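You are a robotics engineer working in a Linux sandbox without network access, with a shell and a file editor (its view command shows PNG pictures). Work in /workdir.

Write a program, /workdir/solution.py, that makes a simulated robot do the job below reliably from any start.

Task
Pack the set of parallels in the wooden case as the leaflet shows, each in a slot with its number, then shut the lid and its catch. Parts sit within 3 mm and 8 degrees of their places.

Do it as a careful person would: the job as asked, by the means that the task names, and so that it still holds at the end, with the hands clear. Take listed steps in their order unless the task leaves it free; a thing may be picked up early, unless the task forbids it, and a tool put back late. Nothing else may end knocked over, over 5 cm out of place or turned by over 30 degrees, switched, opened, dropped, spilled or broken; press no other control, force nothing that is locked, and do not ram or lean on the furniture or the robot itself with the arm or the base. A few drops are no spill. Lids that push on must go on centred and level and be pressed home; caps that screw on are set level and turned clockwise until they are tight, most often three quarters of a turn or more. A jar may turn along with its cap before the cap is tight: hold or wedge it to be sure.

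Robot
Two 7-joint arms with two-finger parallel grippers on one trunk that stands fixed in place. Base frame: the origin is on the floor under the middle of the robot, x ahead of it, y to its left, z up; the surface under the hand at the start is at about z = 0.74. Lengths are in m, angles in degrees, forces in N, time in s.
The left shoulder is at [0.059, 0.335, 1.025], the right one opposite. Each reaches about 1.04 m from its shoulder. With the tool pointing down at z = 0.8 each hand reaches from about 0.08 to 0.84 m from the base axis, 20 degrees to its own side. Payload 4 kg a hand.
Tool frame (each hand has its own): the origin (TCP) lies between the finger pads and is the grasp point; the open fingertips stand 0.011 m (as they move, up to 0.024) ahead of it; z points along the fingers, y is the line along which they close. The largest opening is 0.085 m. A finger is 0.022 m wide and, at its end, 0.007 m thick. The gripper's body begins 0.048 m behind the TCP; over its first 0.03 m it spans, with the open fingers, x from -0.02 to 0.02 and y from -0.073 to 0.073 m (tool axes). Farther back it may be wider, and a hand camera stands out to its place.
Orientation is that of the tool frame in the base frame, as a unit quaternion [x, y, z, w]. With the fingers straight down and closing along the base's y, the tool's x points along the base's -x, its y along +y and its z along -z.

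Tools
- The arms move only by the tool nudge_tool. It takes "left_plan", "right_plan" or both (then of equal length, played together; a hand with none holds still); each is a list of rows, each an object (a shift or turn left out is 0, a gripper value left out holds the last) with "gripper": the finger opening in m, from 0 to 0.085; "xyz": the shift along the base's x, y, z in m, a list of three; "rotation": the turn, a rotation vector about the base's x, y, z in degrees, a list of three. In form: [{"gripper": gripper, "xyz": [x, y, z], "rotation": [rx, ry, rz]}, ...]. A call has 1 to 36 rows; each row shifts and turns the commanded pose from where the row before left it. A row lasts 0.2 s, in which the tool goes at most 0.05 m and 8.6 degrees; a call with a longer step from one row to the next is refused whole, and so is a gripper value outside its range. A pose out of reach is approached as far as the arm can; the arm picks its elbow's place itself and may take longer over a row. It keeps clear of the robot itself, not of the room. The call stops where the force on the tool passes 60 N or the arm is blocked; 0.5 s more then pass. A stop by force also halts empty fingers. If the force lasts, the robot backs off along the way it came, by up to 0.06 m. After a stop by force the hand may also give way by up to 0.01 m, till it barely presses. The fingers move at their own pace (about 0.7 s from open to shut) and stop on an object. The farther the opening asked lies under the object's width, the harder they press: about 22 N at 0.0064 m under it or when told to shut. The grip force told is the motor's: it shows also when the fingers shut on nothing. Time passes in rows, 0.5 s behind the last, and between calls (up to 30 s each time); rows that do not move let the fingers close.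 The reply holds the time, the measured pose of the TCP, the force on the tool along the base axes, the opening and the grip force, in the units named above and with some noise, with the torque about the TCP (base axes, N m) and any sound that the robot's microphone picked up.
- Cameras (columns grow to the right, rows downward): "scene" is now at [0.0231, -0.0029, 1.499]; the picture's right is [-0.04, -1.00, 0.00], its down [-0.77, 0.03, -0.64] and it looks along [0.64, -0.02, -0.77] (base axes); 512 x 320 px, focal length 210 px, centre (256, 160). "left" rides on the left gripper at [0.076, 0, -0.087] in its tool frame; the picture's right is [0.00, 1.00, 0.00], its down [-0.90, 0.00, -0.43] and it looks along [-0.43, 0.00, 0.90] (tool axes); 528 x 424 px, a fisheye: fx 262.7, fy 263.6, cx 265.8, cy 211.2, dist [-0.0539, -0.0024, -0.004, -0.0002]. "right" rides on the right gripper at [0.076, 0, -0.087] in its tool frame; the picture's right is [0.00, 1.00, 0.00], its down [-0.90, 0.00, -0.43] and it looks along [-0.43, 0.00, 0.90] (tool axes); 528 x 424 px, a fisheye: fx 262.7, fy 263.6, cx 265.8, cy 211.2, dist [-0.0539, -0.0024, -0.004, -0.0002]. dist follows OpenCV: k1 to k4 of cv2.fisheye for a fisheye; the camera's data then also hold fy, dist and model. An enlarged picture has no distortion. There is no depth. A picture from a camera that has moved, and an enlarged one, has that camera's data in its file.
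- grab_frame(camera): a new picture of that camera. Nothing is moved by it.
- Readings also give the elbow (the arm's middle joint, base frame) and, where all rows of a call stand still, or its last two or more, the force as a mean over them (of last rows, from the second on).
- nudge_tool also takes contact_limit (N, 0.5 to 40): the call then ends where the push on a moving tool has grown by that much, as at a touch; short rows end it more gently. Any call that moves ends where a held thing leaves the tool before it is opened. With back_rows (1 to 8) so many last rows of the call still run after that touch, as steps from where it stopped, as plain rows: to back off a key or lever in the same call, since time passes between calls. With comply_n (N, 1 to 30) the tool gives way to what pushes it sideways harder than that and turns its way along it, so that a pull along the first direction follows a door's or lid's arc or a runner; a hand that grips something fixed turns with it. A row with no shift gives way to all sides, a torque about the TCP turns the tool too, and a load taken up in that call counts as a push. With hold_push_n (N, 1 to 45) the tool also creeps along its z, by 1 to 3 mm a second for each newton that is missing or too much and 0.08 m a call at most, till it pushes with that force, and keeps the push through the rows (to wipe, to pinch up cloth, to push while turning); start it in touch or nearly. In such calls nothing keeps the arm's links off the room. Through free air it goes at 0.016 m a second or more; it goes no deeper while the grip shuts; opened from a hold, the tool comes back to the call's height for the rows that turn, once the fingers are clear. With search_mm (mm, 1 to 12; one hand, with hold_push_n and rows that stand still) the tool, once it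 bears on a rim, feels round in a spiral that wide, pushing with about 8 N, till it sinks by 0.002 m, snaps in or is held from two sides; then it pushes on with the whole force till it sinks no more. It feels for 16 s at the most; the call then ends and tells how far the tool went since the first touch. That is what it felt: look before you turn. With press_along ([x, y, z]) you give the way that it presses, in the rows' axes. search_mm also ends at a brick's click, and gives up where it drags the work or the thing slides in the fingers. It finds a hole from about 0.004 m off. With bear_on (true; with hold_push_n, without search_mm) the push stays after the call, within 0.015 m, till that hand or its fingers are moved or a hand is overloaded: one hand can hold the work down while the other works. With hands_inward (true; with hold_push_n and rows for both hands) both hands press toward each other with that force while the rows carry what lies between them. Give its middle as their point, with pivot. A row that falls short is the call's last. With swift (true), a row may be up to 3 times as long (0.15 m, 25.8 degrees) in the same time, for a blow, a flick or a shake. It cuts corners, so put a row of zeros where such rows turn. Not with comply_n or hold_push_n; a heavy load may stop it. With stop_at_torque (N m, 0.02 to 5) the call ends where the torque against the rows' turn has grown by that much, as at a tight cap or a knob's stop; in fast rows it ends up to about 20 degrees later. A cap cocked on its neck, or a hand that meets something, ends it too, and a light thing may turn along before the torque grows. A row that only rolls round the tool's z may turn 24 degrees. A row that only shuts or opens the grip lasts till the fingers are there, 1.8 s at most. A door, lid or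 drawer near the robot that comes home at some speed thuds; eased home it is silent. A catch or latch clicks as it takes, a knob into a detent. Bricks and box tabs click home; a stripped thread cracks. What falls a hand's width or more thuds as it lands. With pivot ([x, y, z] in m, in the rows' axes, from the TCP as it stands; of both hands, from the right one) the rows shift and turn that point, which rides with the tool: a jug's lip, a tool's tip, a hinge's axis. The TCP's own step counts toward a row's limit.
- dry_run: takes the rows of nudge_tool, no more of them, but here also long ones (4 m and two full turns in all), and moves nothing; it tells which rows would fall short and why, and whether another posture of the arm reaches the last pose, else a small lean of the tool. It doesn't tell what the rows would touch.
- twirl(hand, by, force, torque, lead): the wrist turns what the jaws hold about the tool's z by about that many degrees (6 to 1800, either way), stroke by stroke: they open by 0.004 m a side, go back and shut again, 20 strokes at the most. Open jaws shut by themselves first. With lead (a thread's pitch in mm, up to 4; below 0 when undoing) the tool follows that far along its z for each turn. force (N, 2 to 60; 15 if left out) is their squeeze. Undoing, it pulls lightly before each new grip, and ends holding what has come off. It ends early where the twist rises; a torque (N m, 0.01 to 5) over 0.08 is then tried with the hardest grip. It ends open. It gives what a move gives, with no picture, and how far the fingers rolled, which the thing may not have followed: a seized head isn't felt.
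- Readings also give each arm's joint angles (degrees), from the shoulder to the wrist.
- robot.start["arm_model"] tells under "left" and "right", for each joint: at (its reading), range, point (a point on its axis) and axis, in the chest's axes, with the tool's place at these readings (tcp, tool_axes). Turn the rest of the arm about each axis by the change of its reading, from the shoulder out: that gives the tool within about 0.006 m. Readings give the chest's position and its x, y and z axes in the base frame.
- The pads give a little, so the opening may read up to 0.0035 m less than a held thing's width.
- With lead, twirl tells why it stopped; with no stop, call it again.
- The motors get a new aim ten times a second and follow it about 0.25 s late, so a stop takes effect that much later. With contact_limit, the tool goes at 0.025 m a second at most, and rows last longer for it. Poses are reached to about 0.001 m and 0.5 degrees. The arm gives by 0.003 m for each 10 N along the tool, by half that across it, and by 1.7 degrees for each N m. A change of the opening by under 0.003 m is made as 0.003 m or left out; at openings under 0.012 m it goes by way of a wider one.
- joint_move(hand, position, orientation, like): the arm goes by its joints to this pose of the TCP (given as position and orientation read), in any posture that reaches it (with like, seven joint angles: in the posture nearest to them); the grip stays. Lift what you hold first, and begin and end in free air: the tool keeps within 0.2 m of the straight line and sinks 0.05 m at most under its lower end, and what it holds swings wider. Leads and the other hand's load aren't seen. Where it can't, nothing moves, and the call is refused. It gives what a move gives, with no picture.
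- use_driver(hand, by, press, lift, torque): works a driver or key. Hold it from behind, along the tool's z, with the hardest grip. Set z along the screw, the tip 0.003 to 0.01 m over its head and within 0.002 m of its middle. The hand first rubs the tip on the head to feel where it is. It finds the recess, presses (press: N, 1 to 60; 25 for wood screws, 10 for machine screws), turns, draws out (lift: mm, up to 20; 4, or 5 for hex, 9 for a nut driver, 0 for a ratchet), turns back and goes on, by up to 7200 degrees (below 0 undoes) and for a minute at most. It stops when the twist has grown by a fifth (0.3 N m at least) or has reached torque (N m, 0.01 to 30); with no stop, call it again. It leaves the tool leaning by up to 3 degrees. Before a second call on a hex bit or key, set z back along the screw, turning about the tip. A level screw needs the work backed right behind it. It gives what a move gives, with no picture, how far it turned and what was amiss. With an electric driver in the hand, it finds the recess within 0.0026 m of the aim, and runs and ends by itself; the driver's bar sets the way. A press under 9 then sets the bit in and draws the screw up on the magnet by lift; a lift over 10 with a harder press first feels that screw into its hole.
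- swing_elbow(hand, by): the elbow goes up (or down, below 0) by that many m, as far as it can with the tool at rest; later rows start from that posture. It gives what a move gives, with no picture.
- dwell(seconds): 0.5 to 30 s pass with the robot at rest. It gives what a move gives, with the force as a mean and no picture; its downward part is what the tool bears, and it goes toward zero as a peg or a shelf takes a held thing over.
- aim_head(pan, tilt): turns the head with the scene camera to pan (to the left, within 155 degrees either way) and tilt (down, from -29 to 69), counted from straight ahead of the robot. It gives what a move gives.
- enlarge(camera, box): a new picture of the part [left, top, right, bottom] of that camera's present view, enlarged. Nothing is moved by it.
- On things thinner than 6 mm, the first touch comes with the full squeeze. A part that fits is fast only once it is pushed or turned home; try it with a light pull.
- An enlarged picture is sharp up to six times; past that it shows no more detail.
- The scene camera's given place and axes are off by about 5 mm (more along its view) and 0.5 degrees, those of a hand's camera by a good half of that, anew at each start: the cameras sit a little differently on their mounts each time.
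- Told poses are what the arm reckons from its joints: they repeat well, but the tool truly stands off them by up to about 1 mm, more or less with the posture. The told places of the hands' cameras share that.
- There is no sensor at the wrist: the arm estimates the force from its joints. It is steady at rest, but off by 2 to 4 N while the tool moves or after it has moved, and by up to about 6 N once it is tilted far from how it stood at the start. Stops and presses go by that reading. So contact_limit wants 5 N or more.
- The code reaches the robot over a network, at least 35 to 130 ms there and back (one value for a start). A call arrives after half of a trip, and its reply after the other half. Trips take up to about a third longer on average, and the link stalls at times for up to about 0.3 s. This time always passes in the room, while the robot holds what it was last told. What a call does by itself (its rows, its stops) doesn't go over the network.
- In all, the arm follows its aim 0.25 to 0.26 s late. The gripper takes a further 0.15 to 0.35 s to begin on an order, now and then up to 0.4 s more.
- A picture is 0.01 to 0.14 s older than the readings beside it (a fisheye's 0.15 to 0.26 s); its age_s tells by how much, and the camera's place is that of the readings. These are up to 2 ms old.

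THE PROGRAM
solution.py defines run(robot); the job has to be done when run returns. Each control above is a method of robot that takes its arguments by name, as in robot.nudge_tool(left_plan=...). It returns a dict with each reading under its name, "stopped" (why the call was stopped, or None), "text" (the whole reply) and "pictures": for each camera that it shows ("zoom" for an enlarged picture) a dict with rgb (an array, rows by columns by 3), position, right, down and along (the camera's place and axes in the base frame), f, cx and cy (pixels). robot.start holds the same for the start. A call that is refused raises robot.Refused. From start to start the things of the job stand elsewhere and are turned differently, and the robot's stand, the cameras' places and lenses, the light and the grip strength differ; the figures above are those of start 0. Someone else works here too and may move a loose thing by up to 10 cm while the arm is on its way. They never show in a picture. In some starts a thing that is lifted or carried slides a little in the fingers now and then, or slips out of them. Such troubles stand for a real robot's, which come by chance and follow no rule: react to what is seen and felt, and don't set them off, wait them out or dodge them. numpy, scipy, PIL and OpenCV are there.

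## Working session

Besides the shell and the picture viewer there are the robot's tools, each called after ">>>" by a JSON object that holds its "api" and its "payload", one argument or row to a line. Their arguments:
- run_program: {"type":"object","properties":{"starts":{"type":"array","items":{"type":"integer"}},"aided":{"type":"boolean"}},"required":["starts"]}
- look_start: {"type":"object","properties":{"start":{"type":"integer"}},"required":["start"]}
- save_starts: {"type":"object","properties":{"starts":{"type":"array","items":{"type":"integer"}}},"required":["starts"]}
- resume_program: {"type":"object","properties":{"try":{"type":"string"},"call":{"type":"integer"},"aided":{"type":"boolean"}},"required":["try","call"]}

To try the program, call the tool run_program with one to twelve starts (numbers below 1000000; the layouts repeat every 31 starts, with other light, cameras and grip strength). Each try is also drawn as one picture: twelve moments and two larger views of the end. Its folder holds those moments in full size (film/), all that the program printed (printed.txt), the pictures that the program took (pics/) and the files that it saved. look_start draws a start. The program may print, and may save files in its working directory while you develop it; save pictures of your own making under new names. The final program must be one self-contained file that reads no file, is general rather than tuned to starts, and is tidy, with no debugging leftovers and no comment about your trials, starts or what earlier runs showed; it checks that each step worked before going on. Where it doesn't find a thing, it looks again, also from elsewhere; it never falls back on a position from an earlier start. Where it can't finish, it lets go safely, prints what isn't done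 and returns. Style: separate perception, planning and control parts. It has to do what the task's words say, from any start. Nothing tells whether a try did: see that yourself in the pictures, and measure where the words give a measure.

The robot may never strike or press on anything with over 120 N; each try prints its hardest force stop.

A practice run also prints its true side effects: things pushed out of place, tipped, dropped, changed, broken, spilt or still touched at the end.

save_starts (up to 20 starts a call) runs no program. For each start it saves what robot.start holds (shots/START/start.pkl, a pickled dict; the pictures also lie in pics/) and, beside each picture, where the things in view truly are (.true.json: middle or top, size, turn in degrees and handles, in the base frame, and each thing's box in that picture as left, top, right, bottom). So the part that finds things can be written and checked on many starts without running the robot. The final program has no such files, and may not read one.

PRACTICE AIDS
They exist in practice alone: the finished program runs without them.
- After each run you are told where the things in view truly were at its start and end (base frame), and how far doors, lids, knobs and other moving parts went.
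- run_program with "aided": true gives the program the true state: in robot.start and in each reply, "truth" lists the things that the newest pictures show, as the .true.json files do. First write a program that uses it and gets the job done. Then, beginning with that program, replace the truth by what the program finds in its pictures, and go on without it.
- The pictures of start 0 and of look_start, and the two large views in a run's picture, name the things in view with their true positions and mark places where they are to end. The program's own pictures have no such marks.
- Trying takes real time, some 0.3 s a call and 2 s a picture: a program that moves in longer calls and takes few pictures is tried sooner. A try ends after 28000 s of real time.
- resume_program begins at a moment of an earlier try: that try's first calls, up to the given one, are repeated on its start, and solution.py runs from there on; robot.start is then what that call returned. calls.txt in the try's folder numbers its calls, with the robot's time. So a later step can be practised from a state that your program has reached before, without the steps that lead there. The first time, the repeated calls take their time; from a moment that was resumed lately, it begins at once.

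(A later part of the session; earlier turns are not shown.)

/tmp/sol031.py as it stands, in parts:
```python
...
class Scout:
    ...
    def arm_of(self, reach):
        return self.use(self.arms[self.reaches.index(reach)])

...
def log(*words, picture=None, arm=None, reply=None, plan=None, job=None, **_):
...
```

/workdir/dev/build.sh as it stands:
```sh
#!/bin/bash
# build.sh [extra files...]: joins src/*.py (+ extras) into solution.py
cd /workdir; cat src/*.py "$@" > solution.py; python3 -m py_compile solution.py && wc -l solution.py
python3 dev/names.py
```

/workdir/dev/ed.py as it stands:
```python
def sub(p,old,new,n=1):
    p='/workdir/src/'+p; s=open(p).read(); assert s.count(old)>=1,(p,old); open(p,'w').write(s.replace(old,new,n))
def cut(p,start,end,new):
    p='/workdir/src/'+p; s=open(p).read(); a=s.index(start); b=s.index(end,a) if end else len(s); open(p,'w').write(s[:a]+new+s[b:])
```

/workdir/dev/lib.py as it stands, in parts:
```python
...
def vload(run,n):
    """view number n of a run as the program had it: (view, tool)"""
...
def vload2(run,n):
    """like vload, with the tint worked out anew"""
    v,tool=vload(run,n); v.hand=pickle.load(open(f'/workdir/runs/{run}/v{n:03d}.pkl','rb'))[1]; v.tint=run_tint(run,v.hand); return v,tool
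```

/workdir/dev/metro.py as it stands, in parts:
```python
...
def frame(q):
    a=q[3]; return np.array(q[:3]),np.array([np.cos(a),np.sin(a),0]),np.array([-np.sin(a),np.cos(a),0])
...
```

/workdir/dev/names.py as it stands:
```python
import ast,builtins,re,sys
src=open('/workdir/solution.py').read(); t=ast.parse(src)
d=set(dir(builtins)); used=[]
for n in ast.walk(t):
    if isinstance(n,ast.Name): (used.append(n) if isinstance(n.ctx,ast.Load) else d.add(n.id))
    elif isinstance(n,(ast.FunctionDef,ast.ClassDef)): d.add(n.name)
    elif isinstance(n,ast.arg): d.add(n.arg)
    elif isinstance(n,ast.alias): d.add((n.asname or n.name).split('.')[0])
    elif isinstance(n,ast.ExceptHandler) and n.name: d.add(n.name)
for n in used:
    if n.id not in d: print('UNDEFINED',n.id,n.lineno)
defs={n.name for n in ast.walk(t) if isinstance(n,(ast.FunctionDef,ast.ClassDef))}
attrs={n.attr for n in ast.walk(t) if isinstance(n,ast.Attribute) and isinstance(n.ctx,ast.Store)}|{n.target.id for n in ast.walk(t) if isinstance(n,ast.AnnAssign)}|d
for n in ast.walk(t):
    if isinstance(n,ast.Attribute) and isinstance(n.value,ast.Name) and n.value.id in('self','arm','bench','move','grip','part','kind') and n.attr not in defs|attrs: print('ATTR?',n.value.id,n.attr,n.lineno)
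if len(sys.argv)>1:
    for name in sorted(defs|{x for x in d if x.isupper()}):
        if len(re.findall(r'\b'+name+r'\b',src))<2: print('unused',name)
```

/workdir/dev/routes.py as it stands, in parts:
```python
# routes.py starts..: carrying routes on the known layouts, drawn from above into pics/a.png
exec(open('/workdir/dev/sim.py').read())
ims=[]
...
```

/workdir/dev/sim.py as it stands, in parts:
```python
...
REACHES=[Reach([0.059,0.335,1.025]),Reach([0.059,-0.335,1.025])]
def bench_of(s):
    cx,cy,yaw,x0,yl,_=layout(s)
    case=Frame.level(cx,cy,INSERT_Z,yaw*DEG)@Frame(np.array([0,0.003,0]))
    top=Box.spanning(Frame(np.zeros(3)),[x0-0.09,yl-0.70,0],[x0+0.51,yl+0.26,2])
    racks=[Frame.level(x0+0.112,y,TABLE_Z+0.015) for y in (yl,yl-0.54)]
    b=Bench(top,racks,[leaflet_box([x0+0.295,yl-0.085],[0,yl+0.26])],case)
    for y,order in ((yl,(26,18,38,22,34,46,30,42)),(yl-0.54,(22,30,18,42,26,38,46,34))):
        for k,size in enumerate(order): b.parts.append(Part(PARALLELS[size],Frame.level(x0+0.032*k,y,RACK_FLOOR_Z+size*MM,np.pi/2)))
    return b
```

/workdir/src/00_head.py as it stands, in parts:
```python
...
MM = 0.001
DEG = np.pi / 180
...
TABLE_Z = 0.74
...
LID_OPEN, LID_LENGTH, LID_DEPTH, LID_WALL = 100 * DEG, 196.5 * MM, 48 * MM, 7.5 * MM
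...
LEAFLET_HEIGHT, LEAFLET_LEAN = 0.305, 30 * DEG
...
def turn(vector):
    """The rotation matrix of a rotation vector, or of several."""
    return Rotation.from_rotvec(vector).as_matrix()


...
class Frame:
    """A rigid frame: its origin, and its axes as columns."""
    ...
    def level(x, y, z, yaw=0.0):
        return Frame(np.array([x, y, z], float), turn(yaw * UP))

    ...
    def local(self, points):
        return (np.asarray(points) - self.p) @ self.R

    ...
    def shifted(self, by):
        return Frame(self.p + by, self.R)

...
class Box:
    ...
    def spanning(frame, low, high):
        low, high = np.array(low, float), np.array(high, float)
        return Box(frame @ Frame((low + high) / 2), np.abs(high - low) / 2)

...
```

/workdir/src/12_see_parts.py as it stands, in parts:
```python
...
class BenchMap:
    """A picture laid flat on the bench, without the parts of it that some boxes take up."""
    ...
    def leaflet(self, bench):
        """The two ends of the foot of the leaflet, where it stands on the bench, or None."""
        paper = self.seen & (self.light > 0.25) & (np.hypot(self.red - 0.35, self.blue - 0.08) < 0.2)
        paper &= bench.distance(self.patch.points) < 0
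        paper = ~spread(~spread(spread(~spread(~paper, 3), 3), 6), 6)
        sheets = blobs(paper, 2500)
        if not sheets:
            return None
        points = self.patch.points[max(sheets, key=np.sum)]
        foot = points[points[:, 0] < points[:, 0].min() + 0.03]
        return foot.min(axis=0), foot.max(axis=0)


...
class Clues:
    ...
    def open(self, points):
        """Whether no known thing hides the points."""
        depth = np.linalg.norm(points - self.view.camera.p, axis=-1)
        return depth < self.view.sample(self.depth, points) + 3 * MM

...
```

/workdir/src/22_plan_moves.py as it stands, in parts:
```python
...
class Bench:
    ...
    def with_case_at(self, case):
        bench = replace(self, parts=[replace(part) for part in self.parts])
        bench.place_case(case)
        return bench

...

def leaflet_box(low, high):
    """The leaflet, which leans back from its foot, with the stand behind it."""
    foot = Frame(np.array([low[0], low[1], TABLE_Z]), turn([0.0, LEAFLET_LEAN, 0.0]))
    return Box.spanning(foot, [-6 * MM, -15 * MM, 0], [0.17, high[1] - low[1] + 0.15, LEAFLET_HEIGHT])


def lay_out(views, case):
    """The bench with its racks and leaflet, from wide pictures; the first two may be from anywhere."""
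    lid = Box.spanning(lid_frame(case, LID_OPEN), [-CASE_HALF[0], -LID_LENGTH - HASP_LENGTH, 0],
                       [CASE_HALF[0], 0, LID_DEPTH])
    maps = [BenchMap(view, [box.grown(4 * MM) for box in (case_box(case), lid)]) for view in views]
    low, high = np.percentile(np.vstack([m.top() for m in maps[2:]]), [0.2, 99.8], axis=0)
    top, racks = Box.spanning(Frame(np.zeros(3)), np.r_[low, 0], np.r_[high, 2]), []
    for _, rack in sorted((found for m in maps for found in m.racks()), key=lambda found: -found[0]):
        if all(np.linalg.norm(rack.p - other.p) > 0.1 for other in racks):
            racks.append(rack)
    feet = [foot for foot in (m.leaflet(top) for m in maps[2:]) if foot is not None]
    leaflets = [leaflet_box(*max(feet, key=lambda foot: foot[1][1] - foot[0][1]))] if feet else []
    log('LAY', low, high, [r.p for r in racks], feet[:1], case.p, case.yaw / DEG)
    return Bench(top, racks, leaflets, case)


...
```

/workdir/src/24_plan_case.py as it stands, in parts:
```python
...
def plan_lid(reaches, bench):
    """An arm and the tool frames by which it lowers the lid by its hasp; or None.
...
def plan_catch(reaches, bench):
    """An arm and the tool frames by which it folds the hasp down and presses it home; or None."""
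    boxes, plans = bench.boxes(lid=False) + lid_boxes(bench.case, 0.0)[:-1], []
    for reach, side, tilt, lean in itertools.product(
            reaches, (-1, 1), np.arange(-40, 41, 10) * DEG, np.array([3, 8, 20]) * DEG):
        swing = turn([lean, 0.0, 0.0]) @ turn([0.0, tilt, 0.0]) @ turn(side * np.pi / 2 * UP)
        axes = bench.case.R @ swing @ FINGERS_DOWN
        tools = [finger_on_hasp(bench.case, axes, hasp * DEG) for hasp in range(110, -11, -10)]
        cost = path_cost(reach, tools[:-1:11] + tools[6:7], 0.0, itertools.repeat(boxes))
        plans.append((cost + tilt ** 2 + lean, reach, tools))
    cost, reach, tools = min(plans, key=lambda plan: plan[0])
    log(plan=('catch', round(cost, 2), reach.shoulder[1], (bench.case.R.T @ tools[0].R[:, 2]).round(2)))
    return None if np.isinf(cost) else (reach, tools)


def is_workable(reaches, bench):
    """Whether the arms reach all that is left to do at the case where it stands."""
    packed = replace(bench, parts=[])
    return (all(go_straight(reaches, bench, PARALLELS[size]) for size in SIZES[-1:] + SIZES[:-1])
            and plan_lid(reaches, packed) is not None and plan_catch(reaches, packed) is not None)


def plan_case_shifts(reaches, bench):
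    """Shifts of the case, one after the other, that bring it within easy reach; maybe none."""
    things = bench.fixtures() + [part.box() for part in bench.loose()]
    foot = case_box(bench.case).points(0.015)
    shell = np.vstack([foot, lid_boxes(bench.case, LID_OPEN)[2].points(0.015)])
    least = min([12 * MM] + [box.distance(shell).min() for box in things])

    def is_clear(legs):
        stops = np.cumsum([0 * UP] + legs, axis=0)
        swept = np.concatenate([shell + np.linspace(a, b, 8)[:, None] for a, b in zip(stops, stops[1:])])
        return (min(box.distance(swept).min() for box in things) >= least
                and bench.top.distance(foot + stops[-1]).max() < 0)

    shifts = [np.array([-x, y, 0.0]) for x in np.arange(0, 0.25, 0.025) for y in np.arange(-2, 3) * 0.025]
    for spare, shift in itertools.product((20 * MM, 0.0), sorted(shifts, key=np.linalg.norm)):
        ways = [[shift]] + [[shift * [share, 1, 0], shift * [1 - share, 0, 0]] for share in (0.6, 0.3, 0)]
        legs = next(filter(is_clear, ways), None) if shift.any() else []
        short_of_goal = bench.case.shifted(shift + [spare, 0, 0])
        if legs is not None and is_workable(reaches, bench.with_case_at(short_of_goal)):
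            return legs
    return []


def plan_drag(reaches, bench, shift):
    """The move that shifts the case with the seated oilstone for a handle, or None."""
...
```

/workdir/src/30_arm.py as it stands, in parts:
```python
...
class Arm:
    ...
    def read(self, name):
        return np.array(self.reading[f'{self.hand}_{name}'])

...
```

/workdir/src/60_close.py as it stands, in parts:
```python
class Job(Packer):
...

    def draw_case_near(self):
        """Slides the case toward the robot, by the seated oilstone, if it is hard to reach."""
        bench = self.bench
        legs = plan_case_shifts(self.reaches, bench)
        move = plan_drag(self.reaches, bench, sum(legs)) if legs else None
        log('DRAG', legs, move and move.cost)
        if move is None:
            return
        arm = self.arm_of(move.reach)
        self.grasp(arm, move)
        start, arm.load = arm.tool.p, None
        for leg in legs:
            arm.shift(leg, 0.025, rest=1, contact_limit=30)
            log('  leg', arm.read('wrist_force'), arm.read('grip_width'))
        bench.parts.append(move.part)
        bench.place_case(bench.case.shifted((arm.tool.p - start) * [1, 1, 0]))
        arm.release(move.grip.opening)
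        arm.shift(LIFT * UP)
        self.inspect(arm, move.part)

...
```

```bash
cd /workdir && cat > /tmp/fix.py <<'EOF'
exec(open('/workdir/dev/ed.py').read())
sub('12_see_parts.py','''        """The two ends of the foot of the leaflet, where it stands on the bench, or None."""
''','''        """The foot of the leaflet on the bench: its length and a frame at its right end; or None."""
''')
sub('12_see_parts.py','''        points = self.patch.points[max(sheets, key=np.sum)]
        foot = points[points[:, 0] < points[:, 0].min() + 0.03]
        return foot.min(axis=0), foot.max(axis=0)
''','''        feet = []
        for axes in (Frame.level(0.0, 0.0, 0.0, yaw * DEG) for yaw in range(-15, 16)):
            points = axes.local(self.patch.points[max(sheets, key=np.sum)])
            feet.append((points[points[:, 0] < points[:, 0].min() + 10 * MM], axes))
        foot, axes = max(feet, key=lambda foot: len(foot[0]))
        return np.ptp(foot[:, 1]), axes @ Frame(foot.min(axis=0))
''')
cut('22_plan_moves.py','def leaflet_box','def lay_out','''def leaflet_box(length, corner):
    """The leaflet, which leans back from its foot, with the stand behind it."""
    foot = corner @ Frame(np.zeros(3), turn([0.0, LEAFLET_LEAN, 0.0]))
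    return Box.spanning(foot, [-8 * MM, -15 * MM, 0], [0.17, length + 0.15, LEAFLET_HEIGHT])


''')
sub('22_plan_moves.py',"max(feet, key=lambda foot: foot[1][1] - foot[0][1])","max(feet, key=lambda foot: foot[0])")
sub('22_plan_moves.py',"feet[:1], case.p","[(round(f[0], 3), f[1].p, round(f[1].yaw / DEG)) for f in feet], case.p")
sub('24_plan_case.py',"np.array([3, 8, 20]) * DEG","np.array([4, 8, 20]) * DEG")
sub('24_plan_case.py','''def plan_case_shifts(reaches, bench):
    """Shifts of the case, one after the other, that bring it within easy reach; maybe none."""
''','''def plan_case_shifts(reaches, bench, spare):
    """Shifts of the case, one after the other, that bring it within reach with some way to spare."""
''')
sub('24_plan_case.py',"for spare, shift in itertools.product((20 * MM, 0.0), sorted","for short, shift in itertools.product((spare, 0.0), sorted")
sub('24_plan_case.py',"shift + [spare, 0, 0]","shift + [short, 0, 0]")
cut('60_close.py','    def draw_case_near','        arm = self.arm_of(move.reach)','''    def draw_case_near(self):
        """Brings the case within easy reach; it follows the hand loosely, and may need a second pull."""
        for spare in (20 * MM, 5 * MM):
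            legs = plan_case_shifts(self.reaches, self.bench, spare)
            move = plan_drag(self.reaches, self.bench, sum(legs)) if legs else None
            log('DRAG', legs, move and move.cost)
            if move is None:
                return
            self.drag_case(move, legs)

    def drag_case(self, move, legs):
        """Slides the case over the bench, with the seated oilstone for a handle."""
        bench = self.bench
''')
sub('60_close.py','''        bench = self.bench
        arm = self.arm_of(move.reach)
        self.grasp''','''        bench, arm = self.bench, self.arm_of(move.reach)
        self.grasp''')
s=open('/workdir/dev/sim.py').read().replace("leaflet_box([x0+0.295,yl-0.085],[0,yl+0.26])","leaflet_box(0.345,Frame.level(x0+0.295,yl-0.085,TABLE_Z))")
open('/workdir/dev/sim.py','w').write(s)
EOF
python3 /tmp/fix.py; sed -n 1,32p src/60_close.py; grep -n "def level" -A4 src/00_head.py
cat > /tmp/l2.py <<'EOF'
exec(open('/workdir/dev/sim.py').read())
import os
# per real run: leaflet by the new code, workability of the case as it stood at the end, and the shifts before/after the drag
runs=sorted(glob.glob('/workdir/runs/03[12]_start*'))+sorted(glob.glob('/workdir/runs/02[267]_start*'))
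done=set(); todo=[]
for r in runs:
    name=os.path.basename(r); s=int(name.split('start')[1])
    if s%31 in done: continue
    done.add(s%31); todo.append((s%31,name))
for k,name in sorted(todo)[int(sys.argv[1])::2]:
    vs=[vload2(name,n)[0] for n in (1,2,3)]
    L=open(f'/workdir/runs/{name}/log.txt').read().split('\n')
    d=[l for l in L if ' DRAG' in l][0]; n=int(d.split()[1][1:])
    b=vload(name,n)[0].bench
    last=max(int(f[-7:-4]) for f in glob.glob(f'/workdir/runs/{name}/v*.pkl'))
    feet=[f for f in (BenchMap(v,[]).leaflet(b.top) for v in vs) if f]
    f=max(feet,key=lambda f:f[0]); new=leaflet_box(*f); old=b.leaflets[0] if b.leaflets else new
    b.leaflets=[new]
    t=time.time(); legs=plan_case_shifts(REACHES,b,0.02); t=time.time()-t
    after=None
    if 'array' in d:
        m=[int(l.split()[1][1:]) for l in L[L.index(d):] if ' TAKE ' in l][1]
        b2=vload(name,m)[0].bench; b2.leaflets=[new]
        after=[(l[:2]/MM).round().tolist() for l in plan_case_shifts(REACHES,b2,0.005)],is_workable(REACHES,b2)
    print(k,name,'corner moved',((new.frame(-new.half)-old.frame(-old.half))[:2]/MM).round(),round(f[1].yaw/DEG),'was',d.split('DRAG')[1].replace('array','').replace(' ','')[:48],'now',[(l[:2]/MM).round().tolist() for l in legs],round(t),'after',after,flush=True)
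EOF
export OMP_NUM_THREADS=1; (python3 /tmp/l2.py 0 > /tmp/o0 2>&1 & python3 /tmp/l2.py 1 > /tmp/o1 2>&1; wait); sort -n /tmp/o0 /tmp/o1
```

```text
class Job(Packer):
    """The whole job, with the work on the case itself."""

    def draw_case_near(self):
        """Brings the case within easy reach; it follows the hand loosely, and may need a second pull."""
        for spare in (20 * MM, 5 * MM):
            legs = plan_case_shifts(self.reaches, self.bench, spare)
            move = plan_drag(self.reaches, self.bench, sum(legs)) if legs else None
            log('DRAG', legs, move and move.cost)
            if move is None:
                return
            self.drag_case(move, legs)

    def drag_case(self, move, legs):
        """Slides the case over the bench, with the seated oilstone for a handle."""
        bench, arm = self.bench, self.arm_of(move.reach)
        self.grasp(arm, move)
        start, arm.load = arm.tool.p, None
        for leg in legs:
            arm.shift(leg, 0.025, rest=1, contact_limit=30)
            log('  leg', arm.read('wrist_force'), arm.read('grip_width'))
        bench.parts.append(move.part)
        bench.place_case(bench.case.shifted((arm.tool.p - start) * [1, 1, 0]))
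        arm.release(move.grip.opening)
        arm.shift(LIFT * UP)
        self.inspect(arm, move.part)

    def lower_lid(self):
        """Pinches the hasp by its edges, and eases the lid down by it."""
        bench, plan = self.bench, plan_lid(self.reaches, self.bench)
        if plan is None:
            raise Trouble('the lid is out of reach')
101:def level_distance(a, b):
102-    return np.linalg.norm(a[:2] - b[:2])
103-
104-
105-def azimuth(v):
--
125:    def level(x, y, z, yaw=0.0):
126-        return Frame(np.array([x, y, z], float), turn(yaw * UP))
127-
128-    @property
129-    def yaw(self):
0 031_start62 corner moved [18. -1.] 3 was []None now [] 1 after None
1 032_start187 corner moved [-2.  9.] 0 was [([-0.075,0.,0.])]1.0825284957340666 now [[-50.0, -50.0]] 9 after ([], True)
2 032_start188 corner moved [-2.  8.] -1 was [([-0.05,0.,0.])]1.1484469795203778 now [[-50.0, 0.0]] 3 after ([], True)
3 032_start189 corner moved [-2.  4.] 0 was [([-0.025,0.,0.])]0.9807040762729009 now [[-25.0, 0.0]] 3 after ([], True)
4 031_start128 corner moved [-5. 12.] -1 was [([-0.125,-0.025,0.])]1.3965657247714105 now [[-125.0, -25.0]] 13 after ([], True)
5 032_start160 corner moved [3. 3.] 1 was []None now [] 1 after None
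6 032_start161 corner moved [-2.  6.] 0 was []None now [] 1 after None
7 032_start162 corner moved [-5.  9.] -1 was []None now [] 2 after None
8 032_start163 corner moved [-2.  3.] 0 was [([-0.025,0.025,0.])]1.080459157186718 now [[-25.0, 25.0]] 3 after ([], True)
9 032_start164 corner moved [-3.  9.] -1 was []None now [] 1 after None
10 032_start165 corner moved [16. -1.] 3 was [([-0.025,0.,0.])]0.9823544159822162 now [[-25.0, 0.0]] 3 after ([], True)
11 031_start104 corner moved [-2.  6.] 0 was []None now [] 1 after None
12 032_start167 corner moved [9. 2.] 2 was []None now [] 1 after None
13 031_start106 corner moved [-2.  4.] 0 was []None now [] 1 after None
14 032_start169 corner moved [-2.  6.] 0 was [([-0.,0.025,0.])]1.0355738437192104 now [[-0.0, 25.0]] 1 after ([], True)
15 032_start170 corner moved [23. -3.] 4 was [([-0.025,-0.025,0.])]1.0037471154768123 now [[-25.0, 0.0]] 4 after ([], True)
16 027_start78 corner moved [-5.  6.] -1 was []None now [] 1 after None
17 026_start79 corner moved [-3. -4.] -1 was [([-0.025,0.,0.])]1.0841168327227169 now [[-25.0, 0.0]] 3 after ([], True)
18 031_start142 corner moved [-2.  8.] 0 was []None now [] 1 after None
19 026_start81 corner moved [2. 7.] 1 was [([-0.15,0.,0.])]1.4786758536262807 now [[-150.0, -25.0]] 4 after ([], True)
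20 031_start82 corner moved [-2.  9.] 0 was []None now [] 1 after None
21 027_start83 corner moved [-2.  6.] 0 was []None now [] 1 after None
22 027_start84 corner moved [8. 1.] 2 was [([-0.1,0.,0.])]1.2360410812379277 now [[-100.0, 0.0]] 14 after ([], True)
23 027_start85 corner moved [3. 4.] 1 was []None now [] 1 after None
24 026_start86 corner moved [-2.  7.] 0 was []None now [] 1 after None
25 031_start118 corner moved [3. 6.] 1 was [([-0.06,0.025,0.]),([-0.14,0.,0.])]1.6094661780 now [[-60.0, 50.0], [-140.0, 0.0]] 17 after ([], True)
26 027_start88 corner moved [-2.  0.] 0 was []None now [] 1 after None
27 031_start151 corner moved [-2.  5.] 0 was []None now [] 1 after None
28 031_start121 corner moved [-2.  3.] 0 was []None now [] 1 after None
29 031_start91 corner moved [-3.  6.] -1 was [([-0.,0.025,0.]),([-0.1,0.,0.])]1.0037752808394 now [[-0.0, 25.0], [-100.0, 0.0]] 5 after ([], True)
30 031_start123 corner moved [-5. 11.] -1 was [([-0.05,0.,0.])]1.046397219599041 now [[-50.0, 0.0]] 7 after ([], True)
```

```bash
cd /workdir && sed -i 's/\[-8 \* MM, -15 \* MM, 0\]/[-8 * MM, -22 * MM, 0]/' src/22_plan_moves.py && cat >> /tmp/l2.py <<'EOF'
    e=vload(name,last)[0].bench; e.leaflets=[new]; e.parts=[]
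    res=[]
    for dx,dy in ((0,0),(6,0),(0,6),(0,-6)):
        e2=e.with_case_at(e.case.shifted(np.array([dx,dy,0])*MM)); e2.lid=LID_OPEN
        res.append(('L' if plan_lid(REACHES,e2) else '-')+('C' if plan_catch(REACHES,e2) else '-'))
    if any(r!='LC' for r in res): print(k,'   MARGINAL',res)
EOF
export OMP_NUM_THREADS=1; (python3 /tmp/l2.py 0 > /tmp/o0 2>&1 & python3 /tmp/l2.py 1 > /tmp/o1 2>&1; wait); sort -n /tmp/o0 /tmp/o1 | grep -v "was \[\]None now \[\]" | cut -c1-200
```

```text
1 032_start187 corner moved [-2.  2.] 0 was [([-0.075,0.,0.])]1.0825284957340666 now [[-50.0, -50.0]] 9 after ([], True)
2 032_start188 corner moved [-2.  1.] -1 was [([-0.05,0.,0.])]1.1484469795203778 now [[-50.0, 0.0]] 3 after ([], True)
3 032_start189 corner moved [-2. -3.] 0 was [([-0.025,0.,0.])]0.9807040762729009 now [[-25.0, 0.0]] 3 after ([], True)
4 031_start128 corner moved [-5.  5.] -1 was [([-0.125,-0.025,0.])]1.3965657247714105 now [[-125.0, -25.0]] 12 after ([], True)
8 032_start163 corner moved [-2. -4.] 0 was [([-0.025,0.025,0.])]1.080459157186718 now [[-25.0, 25.0]] 3 after ([], True)
10 032_start165 corner moved [17. -8.] 3 was [([-0.025,0.,0.])]0.9823544159822162 now [[-25.0, 0.0]] 3 after ([], True)
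14 032_start169 corner moved [-2. -1.] 0 was [([-0.,0.025,0.])]1.0355738437192104 now [[-0.0, 25.0]] 1 after ([], True)
15 032_start170 corner moved [ 23. -10.] 4 was [([-0.025,-0.025,0.])]1.0037471154768123 now [[-25.0, -25.0]] 5 after ([], True)
17 026_start79 corner moved [ -3. -11.] -1 was [([-0.025,0.,0.])]1.0841168327227169 now [[-25.0, 0.0]] 3 after ([], True)
19 026_start81 corner moved [2. 0.] 1 was [([-0.15,0.,0.])]1.4786758536262807 now [[-150.0, -25.0]] 4 after ([], True)
22 027_start84 corner moved [ 9. -6.] 2 was [([-0.1,0.,0.])]1.2360410812379277 now [[-100.0, 0.0]] 14 after ([], True)
25 031_start118 corner moved [ 3. -1.] 1 was [([-0.06,0.025,0.]),([-0.14,0.,0.])]1.6094661780 now [[-120.0, 50.0], [-80.0, 0.0]] 14 after ([], True)
29 031_start91 corner moved [-3. -1.] -1 was [([-0.,0.025,0.]),([-0.1,0.,0.])]1.0037752808394 now [[-0.0, 25.0], [-100.0, 0.0]] 5 after ([], True)
30 031_start123 corner moved [-5.  4.] -1 was [([-0.05,0.,0.])]1.046397219599041 now [[-50.0, 0.0]] 7 after ([], True)
```

```bash
cd /workdir; grep "TROUBLE\|!!\|PUSH\|STOPPED" runs/032_*/log.txt | sed 's#runs/032_start##; s#/log.txt##' | cut -c1-170; dev/build.sh dev/log.py
```

```text
160: 160.4 v022 !! right stopped in row 5 (right hand): the held thing left the tool; the commanded pose is now the measured one [] False [ 21.7  36.   11.2 103.6  15.7  
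160: 161.8 v022 TROUBLE the oilstone slipped out of the fingers
160: 497.4 v059 !! right stopped in row 5 (right hand): the held thing left the tool; the commanded pose is now the measured one [] False [ 4.4 51.6 -1.  64.1 -3.2 63.2 6
160: 498.8 v059 TROUBLE the 34 mm parallel slipped out of the fingers
160: 549.6 v068 !! right stopped in row 3 (right hand): the held thing left the tool; the commanded pose is now the measured one [] False [ 6.2 62.8 -1.9 47.1  1.5 70.4 8
160: 551.2 v068 TROUBLE the 34 mm parallel slipped out of the fingers
160: 584.1 v073 !! right stopped in row 7 (right hand): the held thing left the tool; the commanded pose is now the measured one [] False [ 0.5 54.2 -2.6 63.8 -5.9 75.1 7
160: 585.7 v073 TROUBLE the 34 mm parallel slipped out of the fingers
160: 644.9 v082 TROUBLE the 34 mm parallel is not where it was
160:1094.5 v128 !! left None ['heard: click'] False [ -0.8  61.9 -22.1  57.2  13.6  62.3  75.1]
161: 860.6 v090 !! right None ['heard: click'] False [ 14.3  55.8   7.   67.  -15.8  56.4  85.9]
162: 821.5 v090 !! right None ['heard: click'] False [18.8 50.1 -0.2 80.1 -9.1 46.4 65.9]
163: 173.9 v021 PUSH behind [-84. -49.   0.] tool z [ 0.71  0.41 -0.57] went [-83. -49.   0.] [2.4 0.9 0.6]
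163: 175.2 v021 TROUBLE the oilstone had to be pushed
163: 902.3 v096 !! left None ['heard: click'] False [ 24.3  63.6   8.4  53.1 -23.4  46.5 108.5]
164: 478.1 v054 !! right stopped in row 17 (right hand): the held thing left the tool; the commanded pose is now the measured one ['heard: thud'] False [ 21.   47.1  20.3
164: 479.5 v054 TROUBLE the 34 mm parallel slipped out of the fingers
164: 513.9 v058 PUSH drag [  7. -29.   0.] tool z [ 0.18  0.29 -0.94] went [  8. -26.  -1.] [1.9 3.7 7.3]
164: 515.0 v058 TROUBLE the 34 mm parallel had to be pushed
164: 942.3 v100 !! left None ['heard: click'] False [  7.7  50.4 -12.5  81.4   4.3  45.9  63.1]
165: 908.6 v092 !! left None ['heard: click'] False [ 29.5  67.3  41.7  50.  -47.3  76.2 -73. ]
167: 800.0 v090 !! right None ['heard: click'] False [15.9 48.2 -2.4 84.8 -7.3 44.2 70. ]
169: 747.8 v092 !! left None ['heard: click'] False [  8.9  70.7  -6.1  41.5 -27.3  63.6 -15.5]
170: 824.7 v093 STOPPED the catch is out of reach
187: 520.1 v065 !! left stopped in row 5 (left hand): the held thing left the tool; the commanded pose is now the measured one [] False [13.2 57.4 -9.8 53.1  8.9 70.3 73.
187: 521.3 v065 TROUBLE the 30 mm parallel slipped out of the fingers
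187: 875.9 v103 !! right None ['heard: click'] False [  6.   69.8 -12.2  44.6 -21.7  63.1 -12.9]
188: 781.2 v092 !! right None ['heard: click'] False [  6.8  71.8  -8.4  46.1 -38.1  58.2  -5.4]
189: 843.8 v092 !! right None ['heard: click'] False [ 28.   66.5  34.9  49.6 -46.2  67.7 -52.5]
2712 solution.py
ATTR? arm shape 1141
```

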